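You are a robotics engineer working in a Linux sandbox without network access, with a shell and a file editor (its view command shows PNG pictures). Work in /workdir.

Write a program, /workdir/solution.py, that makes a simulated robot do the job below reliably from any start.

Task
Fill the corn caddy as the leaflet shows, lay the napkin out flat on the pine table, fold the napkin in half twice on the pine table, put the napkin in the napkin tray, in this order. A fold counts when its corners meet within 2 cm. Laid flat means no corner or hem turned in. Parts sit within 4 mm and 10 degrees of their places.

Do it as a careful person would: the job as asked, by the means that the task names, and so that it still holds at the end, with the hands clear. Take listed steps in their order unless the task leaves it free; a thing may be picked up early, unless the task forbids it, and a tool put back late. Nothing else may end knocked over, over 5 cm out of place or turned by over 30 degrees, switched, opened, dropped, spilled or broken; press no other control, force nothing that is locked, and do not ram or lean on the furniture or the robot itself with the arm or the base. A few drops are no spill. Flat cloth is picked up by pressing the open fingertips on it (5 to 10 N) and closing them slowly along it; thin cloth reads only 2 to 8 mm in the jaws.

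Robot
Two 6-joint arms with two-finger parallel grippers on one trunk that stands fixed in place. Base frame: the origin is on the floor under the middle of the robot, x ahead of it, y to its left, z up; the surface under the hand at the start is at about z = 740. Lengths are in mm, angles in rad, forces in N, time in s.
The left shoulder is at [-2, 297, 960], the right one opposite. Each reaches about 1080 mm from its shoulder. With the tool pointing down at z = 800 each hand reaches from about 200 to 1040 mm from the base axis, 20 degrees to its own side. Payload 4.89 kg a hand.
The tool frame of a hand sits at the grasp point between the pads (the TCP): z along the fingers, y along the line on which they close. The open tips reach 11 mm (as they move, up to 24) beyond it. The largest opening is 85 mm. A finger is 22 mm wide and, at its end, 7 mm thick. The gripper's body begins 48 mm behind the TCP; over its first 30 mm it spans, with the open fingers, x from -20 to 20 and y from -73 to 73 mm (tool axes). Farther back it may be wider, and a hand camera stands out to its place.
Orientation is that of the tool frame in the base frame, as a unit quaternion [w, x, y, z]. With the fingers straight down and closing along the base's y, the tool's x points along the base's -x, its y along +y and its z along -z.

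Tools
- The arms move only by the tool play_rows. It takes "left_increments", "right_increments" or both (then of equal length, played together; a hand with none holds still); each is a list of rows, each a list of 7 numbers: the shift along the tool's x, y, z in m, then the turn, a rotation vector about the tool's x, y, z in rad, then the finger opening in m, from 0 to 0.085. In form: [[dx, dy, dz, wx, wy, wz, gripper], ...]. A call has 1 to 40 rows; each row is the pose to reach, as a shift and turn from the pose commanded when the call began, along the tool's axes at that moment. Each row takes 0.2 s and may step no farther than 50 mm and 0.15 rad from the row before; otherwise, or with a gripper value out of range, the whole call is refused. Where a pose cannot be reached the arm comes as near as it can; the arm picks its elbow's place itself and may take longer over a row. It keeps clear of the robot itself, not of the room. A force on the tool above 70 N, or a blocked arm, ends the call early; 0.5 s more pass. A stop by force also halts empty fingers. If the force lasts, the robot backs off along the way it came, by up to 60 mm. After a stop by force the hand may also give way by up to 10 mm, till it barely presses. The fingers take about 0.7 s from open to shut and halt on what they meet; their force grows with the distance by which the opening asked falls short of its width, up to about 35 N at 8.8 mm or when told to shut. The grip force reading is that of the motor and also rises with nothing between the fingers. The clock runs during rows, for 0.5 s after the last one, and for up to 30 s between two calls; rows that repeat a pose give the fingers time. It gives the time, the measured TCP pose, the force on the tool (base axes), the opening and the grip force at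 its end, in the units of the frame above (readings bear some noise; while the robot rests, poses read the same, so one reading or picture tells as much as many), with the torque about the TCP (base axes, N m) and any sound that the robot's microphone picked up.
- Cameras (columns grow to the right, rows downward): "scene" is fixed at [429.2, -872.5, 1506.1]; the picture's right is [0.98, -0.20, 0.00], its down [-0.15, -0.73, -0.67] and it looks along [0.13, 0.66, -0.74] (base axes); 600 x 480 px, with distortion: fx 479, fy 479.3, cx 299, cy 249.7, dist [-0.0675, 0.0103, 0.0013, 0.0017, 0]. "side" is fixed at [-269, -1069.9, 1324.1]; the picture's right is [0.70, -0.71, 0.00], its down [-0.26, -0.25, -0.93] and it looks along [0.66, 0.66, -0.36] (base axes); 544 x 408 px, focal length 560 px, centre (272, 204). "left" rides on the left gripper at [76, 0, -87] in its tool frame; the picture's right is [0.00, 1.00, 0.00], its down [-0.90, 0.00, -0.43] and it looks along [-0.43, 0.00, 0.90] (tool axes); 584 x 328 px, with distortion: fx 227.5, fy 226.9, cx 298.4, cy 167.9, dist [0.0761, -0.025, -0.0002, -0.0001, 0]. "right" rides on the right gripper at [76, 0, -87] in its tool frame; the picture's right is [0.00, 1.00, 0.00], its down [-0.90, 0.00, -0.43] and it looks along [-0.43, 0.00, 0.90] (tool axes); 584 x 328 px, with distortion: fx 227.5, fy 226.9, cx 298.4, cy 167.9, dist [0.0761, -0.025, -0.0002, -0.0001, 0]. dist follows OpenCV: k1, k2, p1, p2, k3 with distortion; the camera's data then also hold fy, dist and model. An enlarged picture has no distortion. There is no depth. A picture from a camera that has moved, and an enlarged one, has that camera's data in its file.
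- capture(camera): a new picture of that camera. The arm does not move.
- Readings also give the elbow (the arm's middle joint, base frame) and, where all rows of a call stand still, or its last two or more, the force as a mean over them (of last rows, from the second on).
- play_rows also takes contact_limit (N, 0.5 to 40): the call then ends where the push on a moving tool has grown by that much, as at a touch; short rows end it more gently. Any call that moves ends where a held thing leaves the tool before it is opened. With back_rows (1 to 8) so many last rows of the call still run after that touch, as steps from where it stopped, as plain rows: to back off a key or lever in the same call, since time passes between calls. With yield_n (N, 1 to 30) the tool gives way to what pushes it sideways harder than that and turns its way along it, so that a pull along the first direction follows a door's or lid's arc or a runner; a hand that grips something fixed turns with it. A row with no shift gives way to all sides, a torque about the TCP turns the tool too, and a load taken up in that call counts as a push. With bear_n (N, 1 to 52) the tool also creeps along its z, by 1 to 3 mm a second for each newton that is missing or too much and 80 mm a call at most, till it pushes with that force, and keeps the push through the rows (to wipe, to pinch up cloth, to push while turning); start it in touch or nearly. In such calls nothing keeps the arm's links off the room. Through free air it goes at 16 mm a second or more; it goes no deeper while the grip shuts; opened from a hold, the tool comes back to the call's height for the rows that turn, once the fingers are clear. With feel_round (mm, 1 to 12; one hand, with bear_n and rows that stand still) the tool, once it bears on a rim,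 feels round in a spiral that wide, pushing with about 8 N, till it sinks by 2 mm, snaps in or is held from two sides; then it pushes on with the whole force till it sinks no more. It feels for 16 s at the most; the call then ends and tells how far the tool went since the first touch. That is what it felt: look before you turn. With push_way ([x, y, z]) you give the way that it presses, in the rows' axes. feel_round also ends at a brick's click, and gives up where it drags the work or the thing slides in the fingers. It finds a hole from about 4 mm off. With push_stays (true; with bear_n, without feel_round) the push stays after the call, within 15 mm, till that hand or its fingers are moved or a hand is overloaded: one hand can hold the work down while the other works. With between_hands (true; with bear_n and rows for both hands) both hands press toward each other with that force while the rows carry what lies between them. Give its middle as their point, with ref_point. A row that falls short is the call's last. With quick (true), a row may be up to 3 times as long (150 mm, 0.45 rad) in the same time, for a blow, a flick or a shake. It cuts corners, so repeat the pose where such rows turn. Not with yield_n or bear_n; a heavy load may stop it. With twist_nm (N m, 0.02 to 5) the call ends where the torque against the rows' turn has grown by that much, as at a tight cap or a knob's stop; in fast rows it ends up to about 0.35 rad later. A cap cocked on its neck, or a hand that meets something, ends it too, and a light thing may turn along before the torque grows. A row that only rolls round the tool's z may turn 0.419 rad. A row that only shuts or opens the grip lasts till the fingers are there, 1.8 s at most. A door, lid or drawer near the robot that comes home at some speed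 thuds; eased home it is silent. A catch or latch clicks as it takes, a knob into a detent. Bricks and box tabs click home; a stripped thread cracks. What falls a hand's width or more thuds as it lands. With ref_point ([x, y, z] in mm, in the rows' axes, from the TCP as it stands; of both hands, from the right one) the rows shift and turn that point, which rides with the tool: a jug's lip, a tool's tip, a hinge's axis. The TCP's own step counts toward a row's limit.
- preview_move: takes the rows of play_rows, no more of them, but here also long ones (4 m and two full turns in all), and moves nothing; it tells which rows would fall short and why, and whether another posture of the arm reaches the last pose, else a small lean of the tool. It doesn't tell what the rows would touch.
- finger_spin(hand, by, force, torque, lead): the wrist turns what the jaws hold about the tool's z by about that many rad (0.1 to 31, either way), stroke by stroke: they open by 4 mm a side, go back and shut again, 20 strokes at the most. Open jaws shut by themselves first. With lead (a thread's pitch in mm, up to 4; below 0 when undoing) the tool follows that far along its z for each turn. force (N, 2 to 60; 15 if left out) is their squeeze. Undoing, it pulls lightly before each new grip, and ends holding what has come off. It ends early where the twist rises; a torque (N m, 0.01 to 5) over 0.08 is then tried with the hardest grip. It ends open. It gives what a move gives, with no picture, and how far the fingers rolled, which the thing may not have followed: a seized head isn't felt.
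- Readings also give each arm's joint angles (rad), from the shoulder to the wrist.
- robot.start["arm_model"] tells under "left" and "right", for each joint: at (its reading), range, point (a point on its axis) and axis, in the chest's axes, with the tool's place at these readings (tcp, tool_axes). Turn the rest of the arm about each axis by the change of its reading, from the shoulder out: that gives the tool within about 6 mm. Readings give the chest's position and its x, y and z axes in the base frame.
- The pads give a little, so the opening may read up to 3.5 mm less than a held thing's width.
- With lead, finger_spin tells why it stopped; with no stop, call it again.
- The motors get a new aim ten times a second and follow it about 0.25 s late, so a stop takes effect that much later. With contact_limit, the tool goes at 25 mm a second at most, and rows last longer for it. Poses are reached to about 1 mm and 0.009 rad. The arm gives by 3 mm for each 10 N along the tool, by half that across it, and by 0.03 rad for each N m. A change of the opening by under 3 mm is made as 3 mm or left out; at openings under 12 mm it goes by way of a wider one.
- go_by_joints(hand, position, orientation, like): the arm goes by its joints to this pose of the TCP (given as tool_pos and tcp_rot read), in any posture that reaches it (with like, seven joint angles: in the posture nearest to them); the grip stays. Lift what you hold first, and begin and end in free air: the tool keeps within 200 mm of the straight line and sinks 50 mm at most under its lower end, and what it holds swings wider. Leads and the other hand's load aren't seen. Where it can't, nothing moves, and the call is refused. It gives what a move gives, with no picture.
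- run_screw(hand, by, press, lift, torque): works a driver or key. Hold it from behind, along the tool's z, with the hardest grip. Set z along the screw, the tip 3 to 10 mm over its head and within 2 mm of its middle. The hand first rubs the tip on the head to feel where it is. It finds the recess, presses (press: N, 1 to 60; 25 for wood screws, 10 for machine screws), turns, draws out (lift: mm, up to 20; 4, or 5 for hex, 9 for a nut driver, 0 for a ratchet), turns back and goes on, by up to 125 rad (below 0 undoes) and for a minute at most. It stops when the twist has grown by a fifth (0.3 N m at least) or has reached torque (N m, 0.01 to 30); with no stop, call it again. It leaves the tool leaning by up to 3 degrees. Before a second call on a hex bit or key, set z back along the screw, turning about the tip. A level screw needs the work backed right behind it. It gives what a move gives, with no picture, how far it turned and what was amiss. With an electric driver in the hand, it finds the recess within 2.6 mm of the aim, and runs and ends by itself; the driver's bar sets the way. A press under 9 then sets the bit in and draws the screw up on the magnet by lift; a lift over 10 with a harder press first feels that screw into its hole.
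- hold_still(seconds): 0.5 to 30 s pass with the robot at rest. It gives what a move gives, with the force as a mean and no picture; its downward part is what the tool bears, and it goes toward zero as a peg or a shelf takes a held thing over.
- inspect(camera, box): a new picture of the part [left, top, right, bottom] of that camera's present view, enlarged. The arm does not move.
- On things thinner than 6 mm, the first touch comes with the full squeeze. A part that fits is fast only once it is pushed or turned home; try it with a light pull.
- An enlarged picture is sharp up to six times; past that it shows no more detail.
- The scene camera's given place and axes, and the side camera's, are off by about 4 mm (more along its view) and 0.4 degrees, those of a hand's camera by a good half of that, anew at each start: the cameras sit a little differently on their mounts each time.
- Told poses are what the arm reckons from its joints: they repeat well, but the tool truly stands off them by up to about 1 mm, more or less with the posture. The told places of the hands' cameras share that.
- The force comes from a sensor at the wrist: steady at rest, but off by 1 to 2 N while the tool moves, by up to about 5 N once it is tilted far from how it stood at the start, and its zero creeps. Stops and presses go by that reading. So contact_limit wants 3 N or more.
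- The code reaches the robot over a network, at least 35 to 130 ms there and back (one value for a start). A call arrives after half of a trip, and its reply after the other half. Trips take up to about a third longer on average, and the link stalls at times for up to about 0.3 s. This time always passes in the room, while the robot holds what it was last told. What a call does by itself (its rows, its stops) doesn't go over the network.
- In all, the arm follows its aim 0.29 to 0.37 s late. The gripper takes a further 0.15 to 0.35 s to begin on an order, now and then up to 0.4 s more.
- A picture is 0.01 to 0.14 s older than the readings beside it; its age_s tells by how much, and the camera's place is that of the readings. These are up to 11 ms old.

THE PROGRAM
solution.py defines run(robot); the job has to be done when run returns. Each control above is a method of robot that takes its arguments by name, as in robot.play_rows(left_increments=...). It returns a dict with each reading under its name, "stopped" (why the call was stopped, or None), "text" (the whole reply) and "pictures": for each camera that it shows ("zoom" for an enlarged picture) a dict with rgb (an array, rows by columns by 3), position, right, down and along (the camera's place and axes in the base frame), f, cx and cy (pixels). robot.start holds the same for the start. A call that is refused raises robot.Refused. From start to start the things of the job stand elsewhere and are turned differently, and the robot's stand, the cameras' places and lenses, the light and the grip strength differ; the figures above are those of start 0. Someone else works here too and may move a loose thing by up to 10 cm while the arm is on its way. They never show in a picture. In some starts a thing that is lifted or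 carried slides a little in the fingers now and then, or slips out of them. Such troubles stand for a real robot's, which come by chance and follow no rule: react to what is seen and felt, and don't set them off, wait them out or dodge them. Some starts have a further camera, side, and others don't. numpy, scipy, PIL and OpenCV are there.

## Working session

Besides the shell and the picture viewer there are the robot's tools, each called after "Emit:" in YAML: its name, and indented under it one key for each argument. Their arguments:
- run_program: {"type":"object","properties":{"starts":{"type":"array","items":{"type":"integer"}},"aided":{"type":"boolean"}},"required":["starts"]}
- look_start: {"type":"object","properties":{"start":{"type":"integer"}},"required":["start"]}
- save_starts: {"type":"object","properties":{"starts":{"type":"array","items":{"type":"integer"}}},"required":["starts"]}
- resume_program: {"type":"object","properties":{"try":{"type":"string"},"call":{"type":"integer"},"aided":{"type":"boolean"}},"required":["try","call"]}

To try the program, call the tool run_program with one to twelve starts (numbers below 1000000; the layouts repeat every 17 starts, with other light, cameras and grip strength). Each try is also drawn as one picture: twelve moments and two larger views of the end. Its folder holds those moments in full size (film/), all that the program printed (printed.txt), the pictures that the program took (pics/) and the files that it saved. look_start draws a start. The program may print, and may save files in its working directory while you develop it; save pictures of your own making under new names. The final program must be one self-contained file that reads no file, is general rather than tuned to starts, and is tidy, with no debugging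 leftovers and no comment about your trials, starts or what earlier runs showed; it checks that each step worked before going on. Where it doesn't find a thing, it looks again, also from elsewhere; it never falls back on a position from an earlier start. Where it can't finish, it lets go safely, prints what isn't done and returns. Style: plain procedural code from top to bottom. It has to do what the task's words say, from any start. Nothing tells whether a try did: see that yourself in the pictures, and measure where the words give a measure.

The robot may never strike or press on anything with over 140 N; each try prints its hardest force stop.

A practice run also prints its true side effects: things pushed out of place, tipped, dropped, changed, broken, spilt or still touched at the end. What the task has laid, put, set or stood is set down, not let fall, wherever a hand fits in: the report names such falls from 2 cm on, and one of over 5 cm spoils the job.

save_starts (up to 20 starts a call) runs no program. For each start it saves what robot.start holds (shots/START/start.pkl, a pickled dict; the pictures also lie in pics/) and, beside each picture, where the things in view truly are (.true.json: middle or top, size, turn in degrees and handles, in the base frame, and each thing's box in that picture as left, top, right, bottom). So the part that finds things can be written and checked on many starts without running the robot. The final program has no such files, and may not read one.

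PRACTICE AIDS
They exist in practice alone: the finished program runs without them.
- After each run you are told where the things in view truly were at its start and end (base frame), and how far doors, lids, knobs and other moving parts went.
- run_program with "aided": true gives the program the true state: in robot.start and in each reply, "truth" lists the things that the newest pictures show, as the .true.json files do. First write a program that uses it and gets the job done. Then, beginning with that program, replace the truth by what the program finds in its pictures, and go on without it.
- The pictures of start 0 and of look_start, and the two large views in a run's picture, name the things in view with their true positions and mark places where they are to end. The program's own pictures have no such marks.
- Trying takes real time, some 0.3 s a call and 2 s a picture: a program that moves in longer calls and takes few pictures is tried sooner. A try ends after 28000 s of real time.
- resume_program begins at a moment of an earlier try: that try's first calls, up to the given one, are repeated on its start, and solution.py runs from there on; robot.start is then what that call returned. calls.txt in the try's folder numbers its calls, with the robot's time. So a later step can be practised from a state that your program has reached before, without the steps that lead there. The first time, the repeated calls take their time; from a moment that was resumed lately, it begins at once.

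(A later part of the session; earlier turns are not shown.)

```bash
cd /workdir; cat src/60_napkin.py
```

```text
# ---------------------------------------------------------------- looking for the tray and the napkin

def aside(hand, z):
    """A pose beside the lane that keeps this hand out of the other one's way."""
    side = 1 if hand == 'left' else -1
    return at_height(state['lane'] + (-30, side * 310), z), down(-side * 70), 85


def look_down(hand, at, back):
    """Holds a hand's camera high over the table, `back` from `at` towards its own side."""
    side, other = 1 if hand == 'left' else -1, HANDS[hand == 'left']
    spot = min(at[0], state['edge'] + 336), min(at[1] + side * (back - 76), 450)
    hurry([{other: aside(other, 1000), hand: (at_height(spot, 1153), down(-side * 90), 85)}, {hand: ()}])


def square_round(centre, half, z=TABLE):
    return at_height(centre, z) + half * np.array([(1, 1, 0), (-1, 1, 0), (-1, -1, 0), (1, -1, 0)])


def footprint(base):
    return SHAPES[base['kind']]['pieces'][0]['half'] * (1, 1, 0) + (5, 5, 0) * np.array(base['kind'] == 'tray')


def find_tray():
    """Looks for the tray, first where it was last seen, and lays out the lane: the clear strip between it and the caddy."""
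    last = [state['tray']['p'][:2]] if 'tray' in state else []
    for spot in last + [state['lane'] + shift for shift in ((-50, 300), (-50, 100), (-50, 480), (100, 300))]:
        look_down('left', spot, 100)
        tray = find_base('tray', [photo(None, 'left')], spot, 330)
        if tray:
            look_down('left', tray['p'], 60)
            tray = find_base('tray', [photo(square_round(tray['p'], 165), 'left')], tray['p'], 120)
        if tray:
            state['tray'] = thing('tray', at_height(tray['p'], TABLE), turned(UP, wrap(heading(tray['R'][:, 0]), 90)))
            low = max(base['p'][1] + np.abs(base['R'][1]) @ footprint(base) for base in (state['caddy'], *state['board']))
            state['lane'][1] = (low + tray['p'][1] - np.abs(tray['R'][1]) @ footprint(tray)) / 2
            dev_tray(tray, low)  #dev
            return True
    return False


def beside(base, points):
    """How far the points lie outside the outline of the caddy, the board or the tray."""
    return (np.abs((points - base['p'][:2]) @ base['R'][:2, :2]) - footprint(base)[:2]).max(-1)


def clearance(points):
    return np.min([beside(base, points) for base in (state['caddy'], state['tray'], *state['board'])], 0)


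def room_at(points):
    """How much bare table there is round each of the points."""
    return np.minimum(points[..., 0] - state['edge'] + 4, clearance(points))


def look_at_napkin(at, back=128, z=TABLE + 2):
    """Maps the napkin from above, with its uppermost layer taken to be at height `z`."""
    hand = HANDS[int(at[1] < state['lane'][1] + 150)]
    look_down(hand, at, back)
    rgb, seen, origin = top_map(photo(square_round(at, 100 + back), hand), at, 300, z)
    cloth = cloth_map(rgb, seen)
    if cloth:
        cloth['origin'] = origin
    dev_view(rgb, seen, origin, cloth)  #dev
    return cloth


def find_napkin():
    """Looks for the napkin in the lane and then beside it, and once more if it was not all in view."""
    for shift in ((0, 0), (-40, 320), (0, -320), (110, 0), (0, 560)):
        cloth = look_at_napkin(state['lane'] + shift)
        if cloth and cloth['cut']:
            cloth = look_at_napkin(cloth['middle'] + cloth['origin']) or cloth
        if cloth:
            return cloth
    return None


# ---------------------------------------------------------------- holding the napkin

ON_TABLE = TABLE + TIP + 5          # TCP height with the fingertips just above the cloth
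PLATFORM = 150                      # the front of the robot's own stand
OVERHANG = 16                       # so much of the napkin sticks out over the table's edge without drooping
SCOOP = 32                          # the lean of the fingers when one of them reaches under it


def abreast(centre, facing, span, z, opening=None, rows=1, tilt=0):
    """A leg with the fingertips of both hands on a line through `centre` that lies across `facing`."""
    across = towards(facing + 90)
    leg = {'rows': rows}
    for hand, side in zip(HANDS, (1, -1)):
        R = turned([*across, 0], -tilt) @ down(facing - side * 90)
        leg[hand] = (at_height(centre + side * across * span / 2, z - TIP) - TIP * R[:, 2], R, opening)
    return leg


def at_rest(rows=1):
    return {'left': (), 'right': (), 'rows': rows}


def line_of(left, right):
    return (left + right) / 2, wrap(heading(left - right) - 90), dist(left, right)


def hands_line():
    return line_of(*[(p + TIP * R[:, 2])[:2] for p, R in map(pose, HANDS)])


def hands_for(p, q):
    """The two points as (left, right) for two hands at once, or None where the arms or the fingers have no room for that."""
    options = []
    for left, right in ((p, q), (q, p)):
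        facing = line_of(left, right)[1]
        reach = max(dist(left, ARM_AXIS['left']), dist(right, ARM_AXIS['right']))
        wrists = left + 100 * unit((60, 290) - left), right + 100 * unit((60, -290) - right)
        room = min(dist(a, b) for a in (left, wrists[0]) for b in (right, wrists[1]))
        if -93 <= facing <= 112 and reach < 885 and room > 128 and room_at(np.array([p, q])).min() > 13:
            options.append((abs(facing) + reach / 10, left, right))
    return min(options, key=lambda option: option[0])[1:] if options else None


def holding(hand):
    return 0.6 < width(hand) < 20


def closing(opening):
    """The openings, row by row, by which the fingers shut slowly."""
    return [*np.linspace(opening, 13, int((opening - 13) / 3.3) + 1), 0, 0, 0]


def press_shut(hands, force, resting=()):
    """Presses the open fingertips on the cloth and draws them slowly together; `resting` hands only press."""
    legs = [{**{h: () for h in resting}, **{h: (pose(h)[0] + pose(h)[1][:, 0] * 0.4 * (-1) ** k, None, gap) for h in hands}}
            for k, gap in enumerate(closing(max(state['opening'][h] for h in hands)))]
    if not glide(legs, bear_n=force):
        glide([{h: (pose(h)[0] + UP, None, 0) for h in hands}])


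def come_down(left, right, opening, clear=0, tilt=0):
    """Brings the fingertips to just above two points of the cloth, and tells whether they got there."""
    centre, facing, span = line_of(left, right)
    goal = abreast(centre, facing, span, ON_TABLE + clear, rows=2, tilt=tilt)
    way = [abreast(centre, facing, max(span, 240), 900, opening), abreast(centre, facing, span, 840, tilt=tilt)]
    if clearance(np.array([left, right])).min() > 24 + opening / 2:
        hurry(way + [goal])
    elif hurry(way + [abreast(centre, facing, span, 802, tilt=tilt)]):
        glide([goal], contact_limit=15)
    if not all(dist(pose(h)[0], goal[h][0]) < 8 for h in HANDS): log('SHORT', info())  #dev
    return all(dist(pose(h)[0], goal[h][0]) < 8 for h in HANDS)


def rise(z=865):
    hurry([{h: (at_height(pose(h)[0], max(pose(h)[0][2], z)),) for h in HANDS}])


def pinch(left, right, opening, force, shifts):
    """Pinches the cloth up at two points; a hand that gets or keeps nothing tries again, wider and shifted."""
    if not come_down(left, right, opening):
        return False
    aims, hands = dict(zip(HANDS, (left, right))), HANDS
    for k in range(4):
        if k:
            aims = {h: aims[h] + shift * (h in hands) for h, shift in zip(HANDS, shifts)}
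            glide([{h: (at_height(aims[h], ON_TABLE + 14),) for h in hands}, {**{h: (None, None, opening + 5 * k) for h in hands}, 'rows': 3},
                   {**{h: (at_height(aims[h], ON_TABLE),) for h in HANDS}, 'rows': 2}])
        press_shut(hands, force + 4 * bool(k))
        log('pinch', k, info())  #dev
        if max(map(width, HANDS)) > 3:
            glide([{**{h: (at_height(aims[h], ON_TABLE + 26),) for h in HANDS}, 'rows': 2}, at_rest(2)])
            log('lifted', info())  #dev
        hands = [h for h in HANDS if width(h) < 1.1]
        if not hands:
            break
    return all(holding(h) for h in HANDS)


def carry(legs, **options):
    return glide(legs, carrying=True, **options) and all(holding(h) for h in HANDS)


def open_and_rise(opening):
    glide([{**{h: (None, None, opening) for h in HANDS}, 'rows': 3}, at_rest()])
    rise()


def let_slide_out(ahead, tilt, opening=22):
    """Opens the leaning hands off the finger that lies under the cloth, and draws that finger out forwards."""
    lean = np.radians(tilt)
    places = {h: pose(h)[0] + np.r_[-np.cos(lean) * ahead, np.sin(lean)] * opening / 2 for h in HANDS}
    glide([{**{h: (places[h], None, opening) for h in HANDS}, 'rows': 3}, at_rest(),
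           {**{h: (places[h] + np.r_[ahead * 0.6 * tilt, 4],) for h in HANDS}, 'rows': 3},
           {h: (places[h] + np.r_[ahead * 0.6 * tilt, 95],) for h in HANDS}])


def lay_down_held():
    """Lays whatever the hands still hold of the napkin down in the lane, and lets go."""
    log('LOST', info())  #dev
    holders, lane = [h for h in HANDS if holding(h)], state['lane']
    lifted = any(pose(h)[0][2] > 850 or clearance(pose(h)[0][:2]) < 10 for h in holders)
    if lifted:
        rise(1000)
    if lifted and len(holders) == 1:
        hand, other = holders[0], HANDS[holders[0] == 'left']
        hurry([{other: aside(other, 1080), hand: (at_height(lane - (130, 0), 1200), down(-90 if hand == 'left' else 90))}])
        glide([{hand: (at_height(lane + (190, 0), 790),)}, {hand: (at_height(lane + (200, 0), ON_TABLE + 2),)}])
    elif lifted:
        span = hands_line()[2]
        glide([abreast(lane - (90, 0), 0, span, 1100), abreast(lane + (150, 0), 0, span, ON_TABLE + 4)])
    elif holders:
        glide([{h: (at_height(pose(h)[0], ON_TABLE + 2),) for h in holders}], contact_limit=6)
    open_and_rise(50)


def slide(left, right, turn, shift, stretch=0):
    """Presses the shut fingertips on two points of the napkin, turns it about the left one and shifts it."""
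    _, facing, span = line_of(left, right)
    steps = np.linspace(0, 1, 6 + int(abs(turn) / 12 + dist(shift, 0) / 30))[1:]
    path = np.array([(left + f * shift, left + f * shift - towards(facing + f * turn + 90) * (span + f * stretch)) for f in steps])
    if not (hands_for(left, right) and clearance(path).min() > 13 and come_down(left, right, 0, 1)):
        return False
    return glide([at_rest(4), *[abreast(*line_of(*points), ON_TABLE + 1) for points in path], at_rest()], turn=0.148, bear_n=6)


def slide_to_edge(outline, left, right, y=None, stretch=0):
    """Slides the napkin till the first side of its outline, given from the left, overhangs the table's edge. Gives the new outline."""
    turn = wrap(90 - heading(outline[0] - outline[1]))
    moved = (outline - left) @ turned(UP, -turn)[:2, :2] + left
    shift = np.array([state['edge'] - OVERHANG - moved[0, 0], 0 if y is None else y - moved[:2, 1].mean()])
    return moved + shift if slide(left, right, turn, shift, stretch) else None


def take_by_faces(y, span, thick=0):
    """Scoops the overhanging side up with one finger of each hand and shuts the other one on it from above."""
    def lower_tip(x, z, lean, rows, opening=85, asked=85):
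        sin, cos = towards(90 - lean)
        short = TIP - reach_of_tips(opening)
        centre = np.array([state['edge'] + x + cos * opening / 2 + sin * short, y])
        return abreast(centre, 0, span, z + TIP + sin * opening / 2 - cos * short, asked, rows, lean)
    low = TABLE - 37 + thick
    hurry([{h: (at_height(pose(h)[0], 815),) for h in HANDS}, lower_tip(-29, TABLE + 50, 12, 2), lower_tip(-29, TABLE + 25, 12, 1)])
    under = glide([lower_tip(-29, low + 25, 19, 2), lower_tip(-12, low, SCOOP, 4), lower_tip(-4, low + 3, SCOOP, 2)])
    peek('under')  #dev
    if under:
        glide([lower_tip(-4, TABLE + 6, SCOOP, 5), lower_tip(-2, TABLE + 7, SCOOP, 1), lower_tip(0, TABLE + 8, SCOOP, 1, 85, 73),
               lower_tip(6, TABLE + 11, SCOOP, 5, 24, 13), lower_tip(7, TABLE + 12, SCOOP, 2, 2, 0), at_rest()])
    peek('faces')  #dev
    return all(holding(h) for h in HANDS)


def room_to_scoop():
    return state['edge'] - PLATFORM > 90


# ---------------------------------------------------------------- laying the napkin flat

FLAP = 46                           # pinches stay this far from a hem, so that they crease no corner


def footing(cloth, point, along, opening):
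    """The place near `point` where both open fingertips stand on the cloth, clear of everything else."""
    near = point + np.dstack(np.meshgrid(np.arange(-50, 51, 1.5), np.arange(-50, 51, 1.5))).reshape(-1, 2)
    half = opening / 2
    feet = near[:, None] + [a * along + b * left_of(along) for a in (-8, 0, 8) for b in (-half - 5, -half, 0, half, half + 5)]
    cover = sample(cloth['mask'], feet).mean(1) - (room_at(feet + cloth['origin']).min(1) < 8)
    return near[np.argmax(cover * 120 - dist(near, point))] + cloth['origin']


def choose_hem(cloth, way):
    """The hands' points at the best hem, its inward direction and whether it is a whole side.

    The hem that trailed when the napkin was last drawn along `way` is preferred: the other one may be turned under.
    """
    best = None
    for score, a, b, straight in hems(cloth) if cloth['share'] > 0.33 else []:
        along = unit(b - a)
        inward = left_of(along)
        score *= 1 + 0.45 * min(way * inward[0], 0) + 0.06 * np.random.rand()
        if score > (best[0] if best else 115):
            points = hands_for(footing(cloth, a + 14 * along + FLAP * inward, along, 40),
                               footing(cloth, b - 14 * along + FLAP * inward, along, 40))
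            if points:
                best = score, points, inward, dist(a, b) > 305 and straight > 0.9
    return best and best[1:]


def choose_tips(cloth):
    """The hands' points near two tips of a heap that have all the rest on one side, and the way to that rest."""
    points, sharp = tips(cloth)
    best = None
    for i in range(len(points)):
        for j in range(i):
            along = unit(points[i] - points[j])
            inward = left_of(along) * np.sign((cloth['middle'] - points[i]) @ left_of(along))
            score = sharp[i] + sharp[j] + ((cloth['outline'] - points[i]) @ inward).min() / 200 + 0.05 * np.random.rand()
            if dist(points[i], points[j]) > 140 and (best is None or score > best[0]):
                pair = hands_for(*[footing(cloth, p + 36 * unit(cloth['middle'] - p), along, 44) for p in points[[i, j]]])
                if pair:
                    best = score, pair, inward, False
    return best and best[1:]


def fetch(cloth):
    """Takes the napkin by one hand, from the table or out of the tray, and drapes it along the lane."""
    depth = cv2.distanceTransform(cloth['mask'], cv2.DIST_L2, 5)
    spots = np.argwhere(depth > min(30, depth.max() - 1))[:, ::-1]
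    places = spots + cloth['origin']
    room = np.clip(np.maximum(room_at(places), -beside(state['tray'], places) - 11), 0, 45)
    place = places[np.argmax(8 * room + dist(spots, cloth['middle']) + (spots @ np.random.randn(2)) / 8)]
    hand, other = sorted(HANDS, key=lambda h: dist(place, ARM_AXIS[h]))
< truncated lines 312-351 >
...:
        legs = [in_lane(x, 1070, span - 4, rows=2), in_lane(38, 810, span - 3, -15), in_lane(-12, ON_TABLE + 9, span - 2, -20, 2)]
    else:
        end = 375 if heap else 400
        legs = over_the_edge(span - 4, 290 if whole_side else 340) + [
            in_lane(end - 40, 818, span - 3, -5), in_lane(end, 806, span - 2, rows=2), in_lane(end - 18, ON_TABLE + 2, span - 2, rows=3)]
    if not (held and carry(legs)):
        lay_down_held()
        return 0
    open_and_rise(44)
    return way


def end_hem(cloth, way, inset):
    """The ends, left one first, of a long hem that faces `way` along x, and two points `inset` behind it to press on."""
    for _, a, b, straight in hems(cloth) if cloth['share'] > 0.55 else []:
        inward = left_of(unit(b - a))
        if -way * inward[0] > 0.8 and dist(a, b) > 280 and straight > 0.8:
            ends = []
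            for p, q in ((a, b), (b, a))[::-way]:
                along, off = (cloth['outline'] - p) @ unit(q - p), (cloth['outline'] - p) @ inward
                ends.append(p + inward * np.median(off[(along > 10) & (along < 40) & (off < 40)]))
            ends = np.array(ends) + cloth['origin']
            lines = [p + inset * inward + np.arange(14, 60, 2)[:, None] * unit(q - p) for p, q in (ends, ends[::-1])]
            return ends, [line[np.argmax(clearance(line) > 16)] for line in lines]
    return None


def turn_over(ends, points):
    """Takes the near hem by its faces, which creases nothing, and lays the napkin down on its other side."""
    span = min(dist(*ends), SIDE) - 30
    if not (slide_to_edge(ends, *points, state['lane'][1], 4) is not None and take_by_faces(state['lane'][1], span) and
            carry([in_lane(25, 815, span, 30, 2), in_lane(70, 1030, span, 10), in_lane(-25, 1135, span, -15)], step=70, quick=True) and
            carry(over_the_edge(span, SIDE - 18) + [in_lane(345, 826, span, -24), in_lane(393, 779, span, -30, 3)])):
        lay_down_held()
        return 0
    let_slide_out(towards(0), 30)
    return 1


def draw_back(cloth):
    """Draws a napkin that hangs over the table's edge back on to the table by its far corners."""
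    hem = end_hem(cloth, 1, 12)
    if hem:
        (centre, facing, _), lane = line_of(*hem[1]), state['lane']
        slide(*hem[1], -facing, np.array([lane[0] + 175 - centre[0], np.clip(lane[1] - centre[1], -30, 30)]), 6)
        rise()


def shortfalls(cloth, sheet):
    """The places where the hem of a nearly open napkin is turned in, each with the way from there to where it belongs."""
    outline, found = cloth['outline'] + cloth['origin'], []
    rim, short = sheet['rim'].reshape(-1, 2), -sheet['excess'].ravel()
    while 6.5 < short.max() < 40 and len(found) < 4:
        place = rim[short.argmax()]
        crease = outline[dist(outline, place).argmin()]
        found.append((crease, unit(place - crease) * (short.max() + 1)))
        short[dist(rim, place) < 70] = 0
    return found


def stroke_out(crease, way):
    """Pushes a turned-up bit of the hem over outwards with the side of the shut fingertips, and smooths it down."""
    depth, out = dist(way, 0), unit(way)
    path = np.array([at_height(crease + (front - 11) * out, ON_TABLE + up) for front, up in
                     ((-depth - 11, -1), (4 - 0.8 * depth, -1), (0, 0.4 * depth - 1), (depth + 6, 0.15 * depth))])
    hand, other = HANDS if crease[1] > state['lane'][1] else HANDS[::-1]
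    log('STROKE', crease.round(), way.round(), room_at(path[:, :2]).min().round())  #dev
    if room_at(path[:, :2]).min() > 12:
        hurry([{other: aside(other, 1000), hand: (at_height(path[0], 870), down(wrap(heading(out), 180)), 0)}, {hand: (path[0] + 12 * UP,)}])
        glide([{hand: (p,)} for p in path], contact_limit=8)
        peek('stroke', hand)  #dev
        glide([{hand: (at_height(pose(hand)[0], ON_TABLE - 4),)}], contact_limit=4)
        rise()


def flaws(sheet):
    """How far the worst hem, and the worst corner, of the uppermost layer falls short."""
    short = np.clip(-sheet['excess'], 0, None)
    return short[:, 2:-2].max(), (short[:, 0] - np.hypot(short[:, 2], np.roll(short[:, -3], 1))).max()


def lay_flat():
    """Spreads the napkin until it is seen to lie flat, square in the lane. Gives its sheet, or None."""
    way, misses, turns, stroked = 0, 0, 0, False
    for attempt in range(40):
        cloth = find_napkin()
        if cloth and way < 0 and not stroked:
            draw_back(cloth)
            cloth = find_napkin()
        if cloth is None:
            return None
        if dev_late(): return None  #dev
        sheet = top_layer(cloth, 0)
        hem, corner = flaws(sheet) if sheet else (SIDE, SIDE)
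        if hem < 9 and corner < 6.5 and cloth['share'] > 0.95 and hands_for(*midline(sheet)):
            return sheet
        if sheet and not stroked and shortfalls(cloth, sheet):
            for crease, short in shortfalls(cloth, sheet):
                stroke_out(crease, short)
            stroked = True
            continue
        near = room_to_scoop() and turns < 3 and end_hem(cloth, -1, 20)
        choice = near or choose_hem(cloth, way if turns < 3 else 0)
        heap, choice = not choice, choice or choose_tips(cloth)
        log('TURN' if near else 'PASS', choice and not near and (choice[1].round(1), bool(choice[2]), heap))  #dev
        if not choice or misses >= 2:
            fetch(cloth)
            way, misses = 0, 0
        else:
            way = turn_over(*near) if near else spread(*choice, heap)
            misses = 0 if way else misses + 1
        turns, stroked = (turns + 1 if way else 3) if near else 0, False
    return None


# ---------------------------------------------------------------- folding the napkin and putting it away

def midline(sheet):
    """The two points, near one first, at which the flat napkin is pinched for its first fold."""
    near, far = sheet['rim'][[1, 3], 12]
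    insets = 15 - np.minimum(sheet['excess'][[1, 3], 12], 0)
    return near + insets[0] * unit(far - near), far - insets[1] * unit(far - near)


def corners_of(cloth):
    """The corners of the folded napkin: near left, near right, far right and far left."""
    box = box_of(cloth) + cloth['origin']
    near, far = np.split(box[np.argsort(box[:, 0])], 2)
    return np.array([*near[np.argsort(-near[:, 1])], *far[np.argsort(far[:, 1])]])


def within(box, k, onward, backward):
    """The point that lies so far along the two sides of the box from its corner `k`."""
    return box[k] + onward * unit(box[(k + 1) % 4] - box[k]) + backward * unit(box[k - 1] - box[k])


def fold_over(facing, ahead, end, run, taut, bite, lean):
    """With the fold line `bite` deep in the fingers: lifts the napkin clear and draws it down along `ahead` to `end`."""
    centre, was, span = hands_line()
    hang = ON_TABLE + SIDE / 2 - bite
    start, tilt = end - run * ahead, -lean * np.sign(ahead @ towards(facing))
    held = carry([abreast(centre, was, span - 1, 800, rows=2), abreast(centre, was, span - 1, 860, rows=2),
                  abreast(centre, was, taut, hang + 18, rows=2),
                  abreast(start, facing, taut, hang + 18, rows=4), abreast(start, facing, taut, hang + 10, rows=2)])
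    if held and carry([abreast(start + 0.3 * run * ahead, facing, taut, hang - 32, rows=3, tilt=0.4 * tilt),
                       abreast(end - 0.3 * run * ahead, facing, taut, 795, tilt=0.85 * tilt),
                       abreast(end - 30 * ahead, facing, taut, 778, rows=2, tilt=tilt),
                       abreast(end, facing, taut, ON_TABLE + 5, rows=2, tilt=tilt)]):
        let_slide_out(ahead, lean)
    else:
        lay_down_held()


def half_gap(half):
    """How far the upper corners of the halved napkin are from those beneath, going by how the lower layer stands out."""
    rim, excess = half['rim'], half['excess']
    along = unit(rim[2, -1] - rim[2, 0])
    gaps = []
    for skew, end, hem, fold in (((rim[0, 0] - rim[2, -1]) @ along, excess[3, 21], excess[0, 2], excess[2, 22]),
                                 ((rim[2, 0] - rim[0, -1]) @ along, excess[1, 3], excess[0, 22], excess[2, 2])):
        gaps.append(np.hypot(end if end > 3 else max(skew - 3, 0), hem if hem > 3 else 2 * max(fold, 0)))
    log('gap', np.round(gaps), np.round([half['beyond'], flaws(half)[1]]))  #dev
    return max(gaps)


def first_fold(sheet):
    """Folds the flat napkin over the midline that runs away from the robot. Gives its corners if they meet."""
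    points = hands_for(*midline(sheet))
    along = unit(points[0] - points[1])
    if not pinch(*points, 42, 12, (-4 * along, 4 * along)):
        return lay_down_held()
    _, facing, span = hands_line()
    fold_over(90 * np.sign(facing), towards(-90), state['lane'] + (-38, -50), 220, span + SIDE - 32 - dist(*points), 17, 30)
    cloth = look_at_napkin(state['lane'] + (-30, 20), 110, TABLE + 4)
    half = cloth and top_layer(cloth, 1)
    return corners_of(cloth) if half and half_gap(half) < 13 and half['beyond'] < 25 and flaws(half)[1] < 8 else None


def quarter_gap(quarter, mirrored=False):
    """How far apart the four corners of the folded napkin are, going by how the lower layers stand out round the top one."""
    excess = quarter['excess'][[0, 3, 2, 1], ::-1] if mirrored else quarter['excess']
    lengthwise = max(excess[3, 19:22].max(), 0) + 2 * max(excess[1, 3:6].mean() + 1, 0)
    crosswise = max(excess[0, 3:6].max(), 0) + max(excess[2, 19:22].max() + 1, 0)
    log('gap', np.round([excess[3, 19:22].max(), excess[1, 3:6].mean(), excess[0, 3:6].max(), excess[2, 19:22].max(), quarter['beyond'], np.hypot(lengthwise, crosswise)]))  #dev
    return np.hypot(lengthwise, crosswise)


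def fold_end_over(box):
    """Takes the near end of the halved napkin by its faces and lays it on the far end. Gives the middle of the result."""
    box = slide_to_edge(box, within(box, 0, 18, 25), within(box, 1, 25, 18))
    if box is None or not take_by_faces(box[:2, 1].mean(), dist(*box[:2]) - 30):
        return lay_down_held()
    (centre, _, span), (end, facing, _) = hands_line(), line_of(box[3], box[2])
    way = end - 21 * towards(facing) - centre
    up = state['up']
    if not carry([abreast(centre + f * way, f * facing, span + 3, TABLE + TIP + z, None, rows, tilt) for f, z, tilt, rows in
                  ((0.1, 50, 30, 2), (0.43, 145 + up, 10, 4), (0.53, 145 + up, 0, 2), (0.72, 110 + up, -15, 3), (0.87, 63 + up, -25, 3), (1, 15, -30, 3))]):
        return lay_down_held()
    let_slide_out(towards(facing), 30)
    return end - (SIDE / 4, 0)


def fold_by_midline(box):
    """Folds the halved napkin over its short midline, for want of room at the table's edge. Gives the middle of the result.

    The right hand pinches at the folded edge. The left one shuts on the open edge while the right one
    drags the napkin along, so that the table doesn't hold the lower layer back.
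    """
    left, right = box[[0, 3]].mean(0), box[[1, 2]].mean(0)
    along, opening = unit(right - left), 51
    if not come_down(left + 19 * along, right - 12 * along, opening):
        return lay_down_held()
    press_shut(['right'], 10, ['left'])
    p, q = pose('left')[0], pose('right')[0]
    glide([at_rest()] + [{'left': (p + at_height(6 * k * along, 0), None, gap), 'right': (q + at_height((6 * k + 3) * along, 0),)}
                         for k, gap in enumerate([opening] + closing(opening), 1)] + [at_rest()], bear_n=14)
    fold_over(0, towards(180), state['lane'] + (-120, 10), 300, hands_line()[2] - 1, 22, 30)
    return state['lane'] + (-50, 10)


def second_fold(box):
    """Folds the halved napkin again, with the fold towards the robot. Gives its corners if they meet."""
    at = fold_end_over(box) if room_to_scoop() else fold_by_midline(box)
    cloth = at is not None and look_at_napkin(at, 50, TABLE + 7)
    quarter = cloth and top_layer(cloth, 2)
    return corners_of(cloth) if quarter and quarter_gap(quarter) < state['most'] else None


def take_first_fold(box):
    """Turns the folded napkin so that its first fold overhangs the table's edge, and takes that by its faces."""
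    box = slide_to_edge(np.roll(box, -1, 0), within(box, 0, 20, 32), within(box, 2, 28, 20))
    return box is not None and take_by_faces(box[1, 1] + 82, 134, 5)


def shove_up_fold(box):
    """Holds the folded napkin down with one finger of each hand while the other shoves its last fold up against it."""
    inward = at_height(left_of(unit(box[1] - box[0])), 0)
    if come_down(within(box, 0, 16, 12), within(box, 1, 12, 16), 36, 4, 6):
        glide([{h: (pose(h)[0] + inward * (36 - max(gap, 6)) / 2, None, gap) for h in HANDS} for gap in [36] + closing(36)], bear_n=8)
    return all(holding(h) for h in HANDS)


def into_tray(box):
    """Draws the folded napkin in over the tray's rim, which keeps its free edges straight. Tells whether it lies folded there."""
    if not (find_tray() and (take_first_fold(box) if room_to_scoop() else shove_up_fold(box))):
        return lay_down_held()
    centre, was, span = hands_line()
    tray, facing = state['tray']['p'][:2], heading(state['tray']['R'][:, 0])
    way = 1 if dist(tray, ARM_AXIS['left']) < 385 else -1
    ahead = way * towards(facing)

    def over_tray(forward, z, lean, rows):
        return abreast(tray + forward * ahead, facing, span, z, None, rows, -way * lean)
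    if not (carry([abreast(centre + (25, 0), was, span, 815, rows=2, tilt=30), abreast(centre + (110, 0), was, span, 975, tilt=15),
                   over_tray(-160, 975, 15, 1), over_tray(-150, 938, 15, 3)]) and
            carry([over_tray(-100, 925, 20, 2), over_tray(-50, 888, 25, 2), over_tray(0, 838, 25, 2),
                   over_tray(45, 800, 20, 2), over_tray(68, ON_TABLE + 15, 20, 2)])):
        return lay_down_held()
    let_slide_out(ahead, 20, 30)
    cloth = look_at_napkin(tray, 50, TABLE + 13)
    quarter = cloth and top_layer(cloth, 2, -ahead if room_to_scoop() else towards(facing + 90))
    return bool(quarter and quarter_gap(quarter, way > 0) < state['most'] + 4 and
                beside(state['tray'], cloth['outline'] + cloth['origin']).max() < 0)


def put_napkin_away():
    """Lays the napkin flat, folds it twice and puts it in the tray, starting over when a step fails. Gives what is not done."""
    state['lane'] = np.array([state['edge'] + 230, state['caddy']['p'][1] + 320])
    if not find_tray():
        return 'the tray was not found, and the napkin was left alone'
    for attempt in range(6):
        sheet = lay_flat()
        if sheet is None:
            return 'the napkin is not laid flat, folded or put in its tray'
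        log('FOLD1')  #dev
        half = first_fold(sheet)
        if half is not None: log('FOLD2')  #dev
        quarter = None if half is None else second_fold(half)
        if quarter is not None: log('TRAY')  #dev
        if quarter is not None and into_tray(quarter):
            return None
    return 'the napkin is not neatly folded in its tray'
```

```bash
cd /workdir; sed -n 305,356p src/60_napkin.py; echo -------; cat src/50_cloth.py
```

```text
    """Takes the napkin by one hand, from the table or out of the tray, and drapes it along the lane."""
    depth = cv2.distanceTransform(cloth['mask'], cv2.DIST_L2, 5)
    spots = np.argwhere(depth > min(30, depth.max() - 1))[:, ::-1]
    places = spots + cloth['origin']
    room = np.clip(np.maximum(room_at(places), -beside(state['tray'], places) - 11), 0, 45)
    place = places[np.argmax(8 * room + dist(spots, cloth['middle']) + (spots @ np.random.randn(2)) / 8)]
    hand, other = sorted(HANDS, key=lambda h: dist(place, ARM_AXIS[h]))
    log('FETCH', hand, place.round())  #dev
    hurry([{other: aside(other, 1050), hand: (at_height(place, 950), down(-90 if hand == 'left' else 90), 52)},
           {hand: (at_height(place, 805),)}])
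    glide([{hand: (at_height(place, ON_TABLE - 4),)}], contact_limit=4)
    press_shut([hand], 10)
    glide([{hand: (at_height(place, 1120),)}], carrying=True)
    lay_down_held()


def in_lane(x, z, span, tilt=0, rows=1):
    """A leg with both hands abreast in the lane, `x` behind the table's edge."""
    return abreast(np.array([state['edge'] + x, state['lane'][1]]), 0, span, z, None, rows, tilt)


def over_the_edge(span, length):
    """The legs that lower the hanging napkin in front of the table and start it back over the edge, so that its end trails."""
    z = TABLE + TIP + length - 80
    return [in_lane(-25, z, span, -15, 3), in_lane(70, z + 10, span, -15, 3), in_lane(180, z - 15, span, -15, 3)]


def spread(points, inward, whole_side, heap):
    """Lifts the napkin by two points and drapes it along the lane. Gives the way it was drawn along x, or 0.

    Where the fingers can't reach under the table's edge, a whole near side is drawn back to hang over that edge.
    """
    along = unit(points[0] - points[1])
    way = -1 if whole_side and inward[0] > 0.5 and not room_to_scoop() and np.random.rand() < 0.8 else 1
    if not pinch(*points, 44 if heap else 40, 9, (3 * inward - 4 * along, 3 * inward + 4 * along)):
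        lay_down_held()
        return 0
    centre, facing, span = hands_line()
    x, top, tilt = (416, 1095, 0) if way < 0 else (-25, 1100 if whole_side else 1185, -15)
    over = centre + 90 * inward
    over[0] = np.clip(over[0], state['edge'] + 35, state['edge'] + 370)
    held = carry([abreast(centre + 20 * inward, facing, span - 5, 830, rows=2), abreast(over, 0.7 * facing, span - 6, 1060),
                  in_lane(x, top, max(span - 7, 150), tilt)], step=70, turn=0.22, quick=True)
    if held and not whole_side:
        glide([in_lane(x, top, SIDE - 5, tilt)], contact_limit=3)
        span = hands_line()[2] - 6
    if way < 0:
        legs = [in_lane(x, 1070, span - 4, rows=2), in_lane(38, 810, span - 3, -15), in_lane(-12, ON_TABLE + 9, span - 2, -20, 2)]
    else:
        end = 375 if heap else 400
        legs = over_the_edge(span - 4, 290 if whole_side else 340) + [
            in_lane(end - 40, 818, span - 3, -5), in_lane(end, 806, span - 2, rows=2), in_lane(end - 18, ON_TABLE + 2, span - 2, rows=3)]
-------


# ---------------------------------------------------------------- seeing the napkin

SIDE = 355.0                        # the napkin's side
CHECK = SIDE / 24                   # one square of its pattern


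def cloth_map(rgb, seen):
    """Finds the red and white napkin in a top map: its mask, red squares, outline and the run of its weave."""
    L = np.log(smooth(rgb, 1.2) + 4)
    bg, rg = L[..., 2] - L[..., 1], L[..., 0] - L[..., 1]
    lit = seen & (L[..., 0] > np.percentile(L[..., 0][seen], 70) - 0.6)
    wood = lit & (bg < np.percentile(bg[lit], 45))
    tint = bg + 1.3 * rg
    tint -= np.median(tint[wood])
    red = seen & (tint > 0.6) & (cv2.morphologyEx(tint, cv2.MORPH_TOPHAT, np.ones((25, 25))) > 0.5)
    peaks = red & (tint == cv2.dilate(tint, disc(7)))
    labels = cv2.connectedComponents(np.uint8(grow(red, 17)))[1]
    votes = np.bincount(labels[peaks], minlength=2)
    if votes.max() < 8:
        return None
    red &= labels == votes.argmax()
    level = np.median(tint[peaks & red])
    bright = L[..., 0] > local_mean(L[..., 0], red, 15) - 0.5
    sure = seen & grow(red, 24) & bright & (tint > 0.24 * level)
    sure = cv2.morphologyEx(np.uint8(sure), cv2.MORPH_OPEN, disc(2)) > 0
    inner = ndimage.binary_fill_holes(~grow(~grow(sure, 10), 11))
    bare = seen & ~grow(sure, 14) & (np.abs(tint) < 0.2) & bright
    hi, lo = local_mean(bg, sure & ~red, 14), local_mean(bg, bare, 14)
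    pale = seen & grow(sure, 17) & bright & (bg > (hi + lo) / 2) & (bg > lo + 0.06)
    mask = ndimage.binary_fill_holes(pale | inner | (sure & (tint > 0.4 * level)))
    n, labels, stats, _ = cv2.connectedComponentsWithStats(cv2.morphologyEx(np.uint8(mask), cv2.MORPH_OPEN, disc(3)))
    if n < 2:
        return None
    mask = np.uint8(labels == 1 + stats[1:, 4].argmax())
    inside = ~grow(mask == 0, 2)
    shade = np.exp(-rg)
    gy, gx = np.gradient(smooth((shade - local_mean(shade, inside, 15)) * inside, 3.5))
    saddle = (np.gradient(gx, axis=1) - np.gradient(gy, axis=0) + 2j * np.gradient(gx, axis=0)) * ~grow(mask == 0, 7)
    return {'mask': mask, 'red': (tint > 0.62 * level) & (mask > 0), 'outline': outline_of(mask),
            'weave': saddle * saddle / (np.abs(saddle) + 1e-9), 'share': mask.sum() / SIDE ** 2,
            'middle': np.array(ndimage.center_of_mass(mask))[::-1], 'cut': (grow(mask, 3) & ~seen).any()}


def outline_of(mask):
    """The outline at even steps of 2 mm, with the inside on its left."""
    P = max(cv2.findContours(mask, cv2.RETR_EXTERNAL, cv2.CHAIN_APPROX_NONE)[0], key=len)[:, 0].astype(float)
    if cv2.contourArea(P.astype(np.float32), True) < 0:
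        P = P[::-1]
    P = ndimage.gaussian_filter1d(np.vstack([P, P[:1]]), 1.0, axis=0, mode='wrap')
    along = np.r_[0, np.cumsum(dist(P[1:], P[:-1]))]
    at = np.arange(0, along[-1], 2.0)
    return np.c_[np.interp(at, along, P[:, 0]), np.interp(at, along, P[:, 1])]


def hems(cloth):
    """Straight stretches of the outline that run with the weave, best first: (score, one end, other end, fit)."""
    P = cloth['outline']
    along = np.roll(P, -6, 0) - np.roll(P, 6, 0)
    along /= np.linalg.norm(along, axis=1, keepdims=True) + 1e-9
    band = P[:, None] + np.arange(8, 24, 3)[None, :, None] * left_of(along)[:, None]
    weave = ndimage.gaussian_filter1d(sample(cloth['weave'], band).sum(1), 6, mode='wrap')
    skew = np.degrees(np.abs(np.angle(weave * np.exp(-4j * np.arctan2(along[:, 1], along[:, 0]))))) / 4
    good = np.clip((17 - skew) / 8, -1, 1)
    ends = {int(dist(P, v).argmin()) for v in cv2.approxPolyDP(P.astype(np.float32)[:, None], 3, True)[:, 0]}
    found = []
    for i in ends:
        for j in ends:
            length, run = dist(P[i], P[j]), np.arange(i, j + (j < i) * len(P) + 1) % len(P)
            if length < 120 or 2 * len(run) > min(1.13 * length, SIDE + 25):
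                continue
            if (along[run[6:-6]] @ unit(P[j] - P[i])).min() > 0.72:
                fit = good[run[5:-5]].mean()
                found.append((2 * len(run) * fit, P[i], P[j], fit))
    return sorted(found, key=lambda hem: -hem[0])


def tips(cloth):
    """The pointed places of the outline and how pointed they are."""
    round_ = disc(35).astype(np.float32)
    sharp = 1 - sample(cv2.filter2D(np.float32(cloth['mask']), -1, round_ / round_.sum()), cloth['outline'])
    peak = (sharp == ndimage.maximum_filter1d(sharp, 27, mode='wrap')) & (sharp > 0.55)
    return cloth['outline'][peak], sharp[peak]


def red_grid(cloth):
    """The red squares that hang together as one grid: their columns and rows, and their middles."""
    core = cv2.erode(np.uint8(cloth['red']), np.ones((3, 3)))
    _, _, stats, middles = cv2.connectedComponentsWithStats(core, connectivity=4)
    middles = middles[1:][(stats[1:, 4] > 12) & (stats[1:, 4] < 400)]
    if len(middles) < 9:
        return np.zeros((1, 2), int), np.zeros((1, 2))
    u = towards(np.degrees(np.angle(cloth['weave'].sum())) / 4) * 2 * CHECK
    first = int(dist(middles, middles.mean(0)).argmin())
    found, used, todo = {(0, 0): middles[first]}, {first}, [((0, 0), np.array([u, left_of(u)]))]
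    for key, steps in todo:
        for axis, sign in ((0, 1), (0, -1), (1, 1), (1, -1)):
            beside = (key[0] + sign * (axis == 0), key[1] + sign * (axis == 1))
            off = dist(middles, found[key] + sign * steps[axis])
            k = int(off.argmin())
            if beside not in found and k not in used and off[k] <= 9:
                new = steps.copy()
                new[axis] = (steps[axis] + sign * (middles[k] - found[key])) / 2
                found[beside] = middles[k]
                used.add(k)
                todo.append((beside, new))
    keys = np.array(list(found))
    return keys - keys.min(0), np.array(list(found.values()))


def on_cloth(known, seen, wanted):
    """Where the cloth's own points `wanted` lie, going by the nearby points `known` that are `seen`."""
    places = []
    for point in np.reshape(wanted, (-1, 2)):
        r = dist(known, point)
        weight = np.exp((r.min() - r) / 22)[:, None]
        places.append(np.linalg.lstsq(np.c_[np.ones(len(r)), known - point] * weight, seen * weight, rcond=None)[0][0])
    return np.array(places)


def top_layer(cloth, folds, across=(0, 1)):
    """The uppermost layer of a napkin folded so many times, going by its squares; None if they don't all show.

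    Gives its rim side by side, anticlockwise from the side that faces `across`, and how far the whole napkin
    stands out beyond each point of it (below 0 where cloth is missing).
    """
    keys, seen = red_grid(cloth)
    count = np.array([[12, 12], [6, 12], [6, 6]][folds])[np.argsort(keys.max(0))]
    spare = keys.max(0) + 1 - count
    if spare.min() < 0 or spare.max() > min(folds, 1):
        return None
    inside = max((((keys >= shift) & (keys < count + shift)).all(1) for shift in np.ndindex(*spare + 1)), key=np.sum)
    keys, seen = keys[inside] - keys[inside].min(0), seen[inside]
    if len(keys) < 0.9 * count.prod():
        return None
    depth = cv2.distanceTransform(cloth['mask'], cv2.DIST_L2, 5) - cv2.distanceTransform(1 - cloth['mask'], cv2.DIST_L2, 5)
    first = [0.5 if np.median(sample(depth, seen[keys[:, k] == 0])) < np.median(sample(depth, seen[keys[:, k] == count[k] - 1]))
             else 1.5 for k in (0, 1)]
    known, size = (2 * keys + first) * CHECK, 2 * count * CHECK
    whole = ((known > CHECK) & (known < size - CHECK)).all(1)
    s = np.linspace(0, 1, 25)
    edge = np.vstack([np.c_[s, 0 * s], np.c_[0 * s + 1, s], np.c_[s[::-1], 0 * s + 1], np.c_[0 * s, s[::-1]]])
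    rim = on_cloth(known[whole], seen[whole], edge * size).reshape(4, -1, 2)
    rim = np.roll(rim, -np.argmax(rim[:, 12] @ across), 0)
    drawn = cv2.fillPoly(np.ones_like(cloth['mask']), [np.int32(np.round(rim.reshape(-1, 2)))], 0)
    return {'rim': rim + cloth['origin'], 'excess': sample(depth, rim),
            'beyond': sample(cv2.distanceTransform(drawn, cv2.DIST_L2, 5), cloth['outline']).max()}


def box_of(cloth):
    """The corners of the four straight sides that fit the outline."""
    P = cloth['outline']
    box = cv2.boxPoints(cv2.minAreaRect(P.astype(np.float32))).astype(float)
    normals, offsets = [], []
    for a, b in zip(box, np.roll(box, -1, 0)):
        along, off = (P - a) @ unit(b - a), np.abs((P - a) @ left_of(unit(b - a)))
        side = P[(along > 15) & (along < dist(a, b) - 15) & (off < 35)]
        line = cv2.fitLine(np.float32(side if len(side) > 8 else [a, b]), cv2.DIST_HUBER, 0, 0.01, 0.01).ravel()
        normals.append(left_of(line[:2]))
        offsets.append(left_of(line[:2]) @ line[2:])
    return np.array([np.linalg.lstsq(np.array([normals[k - 1], normals[k]]), [offsets[k - 1], offsets[k]], rcond=None)[0]
                     for k in range(4)])
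```

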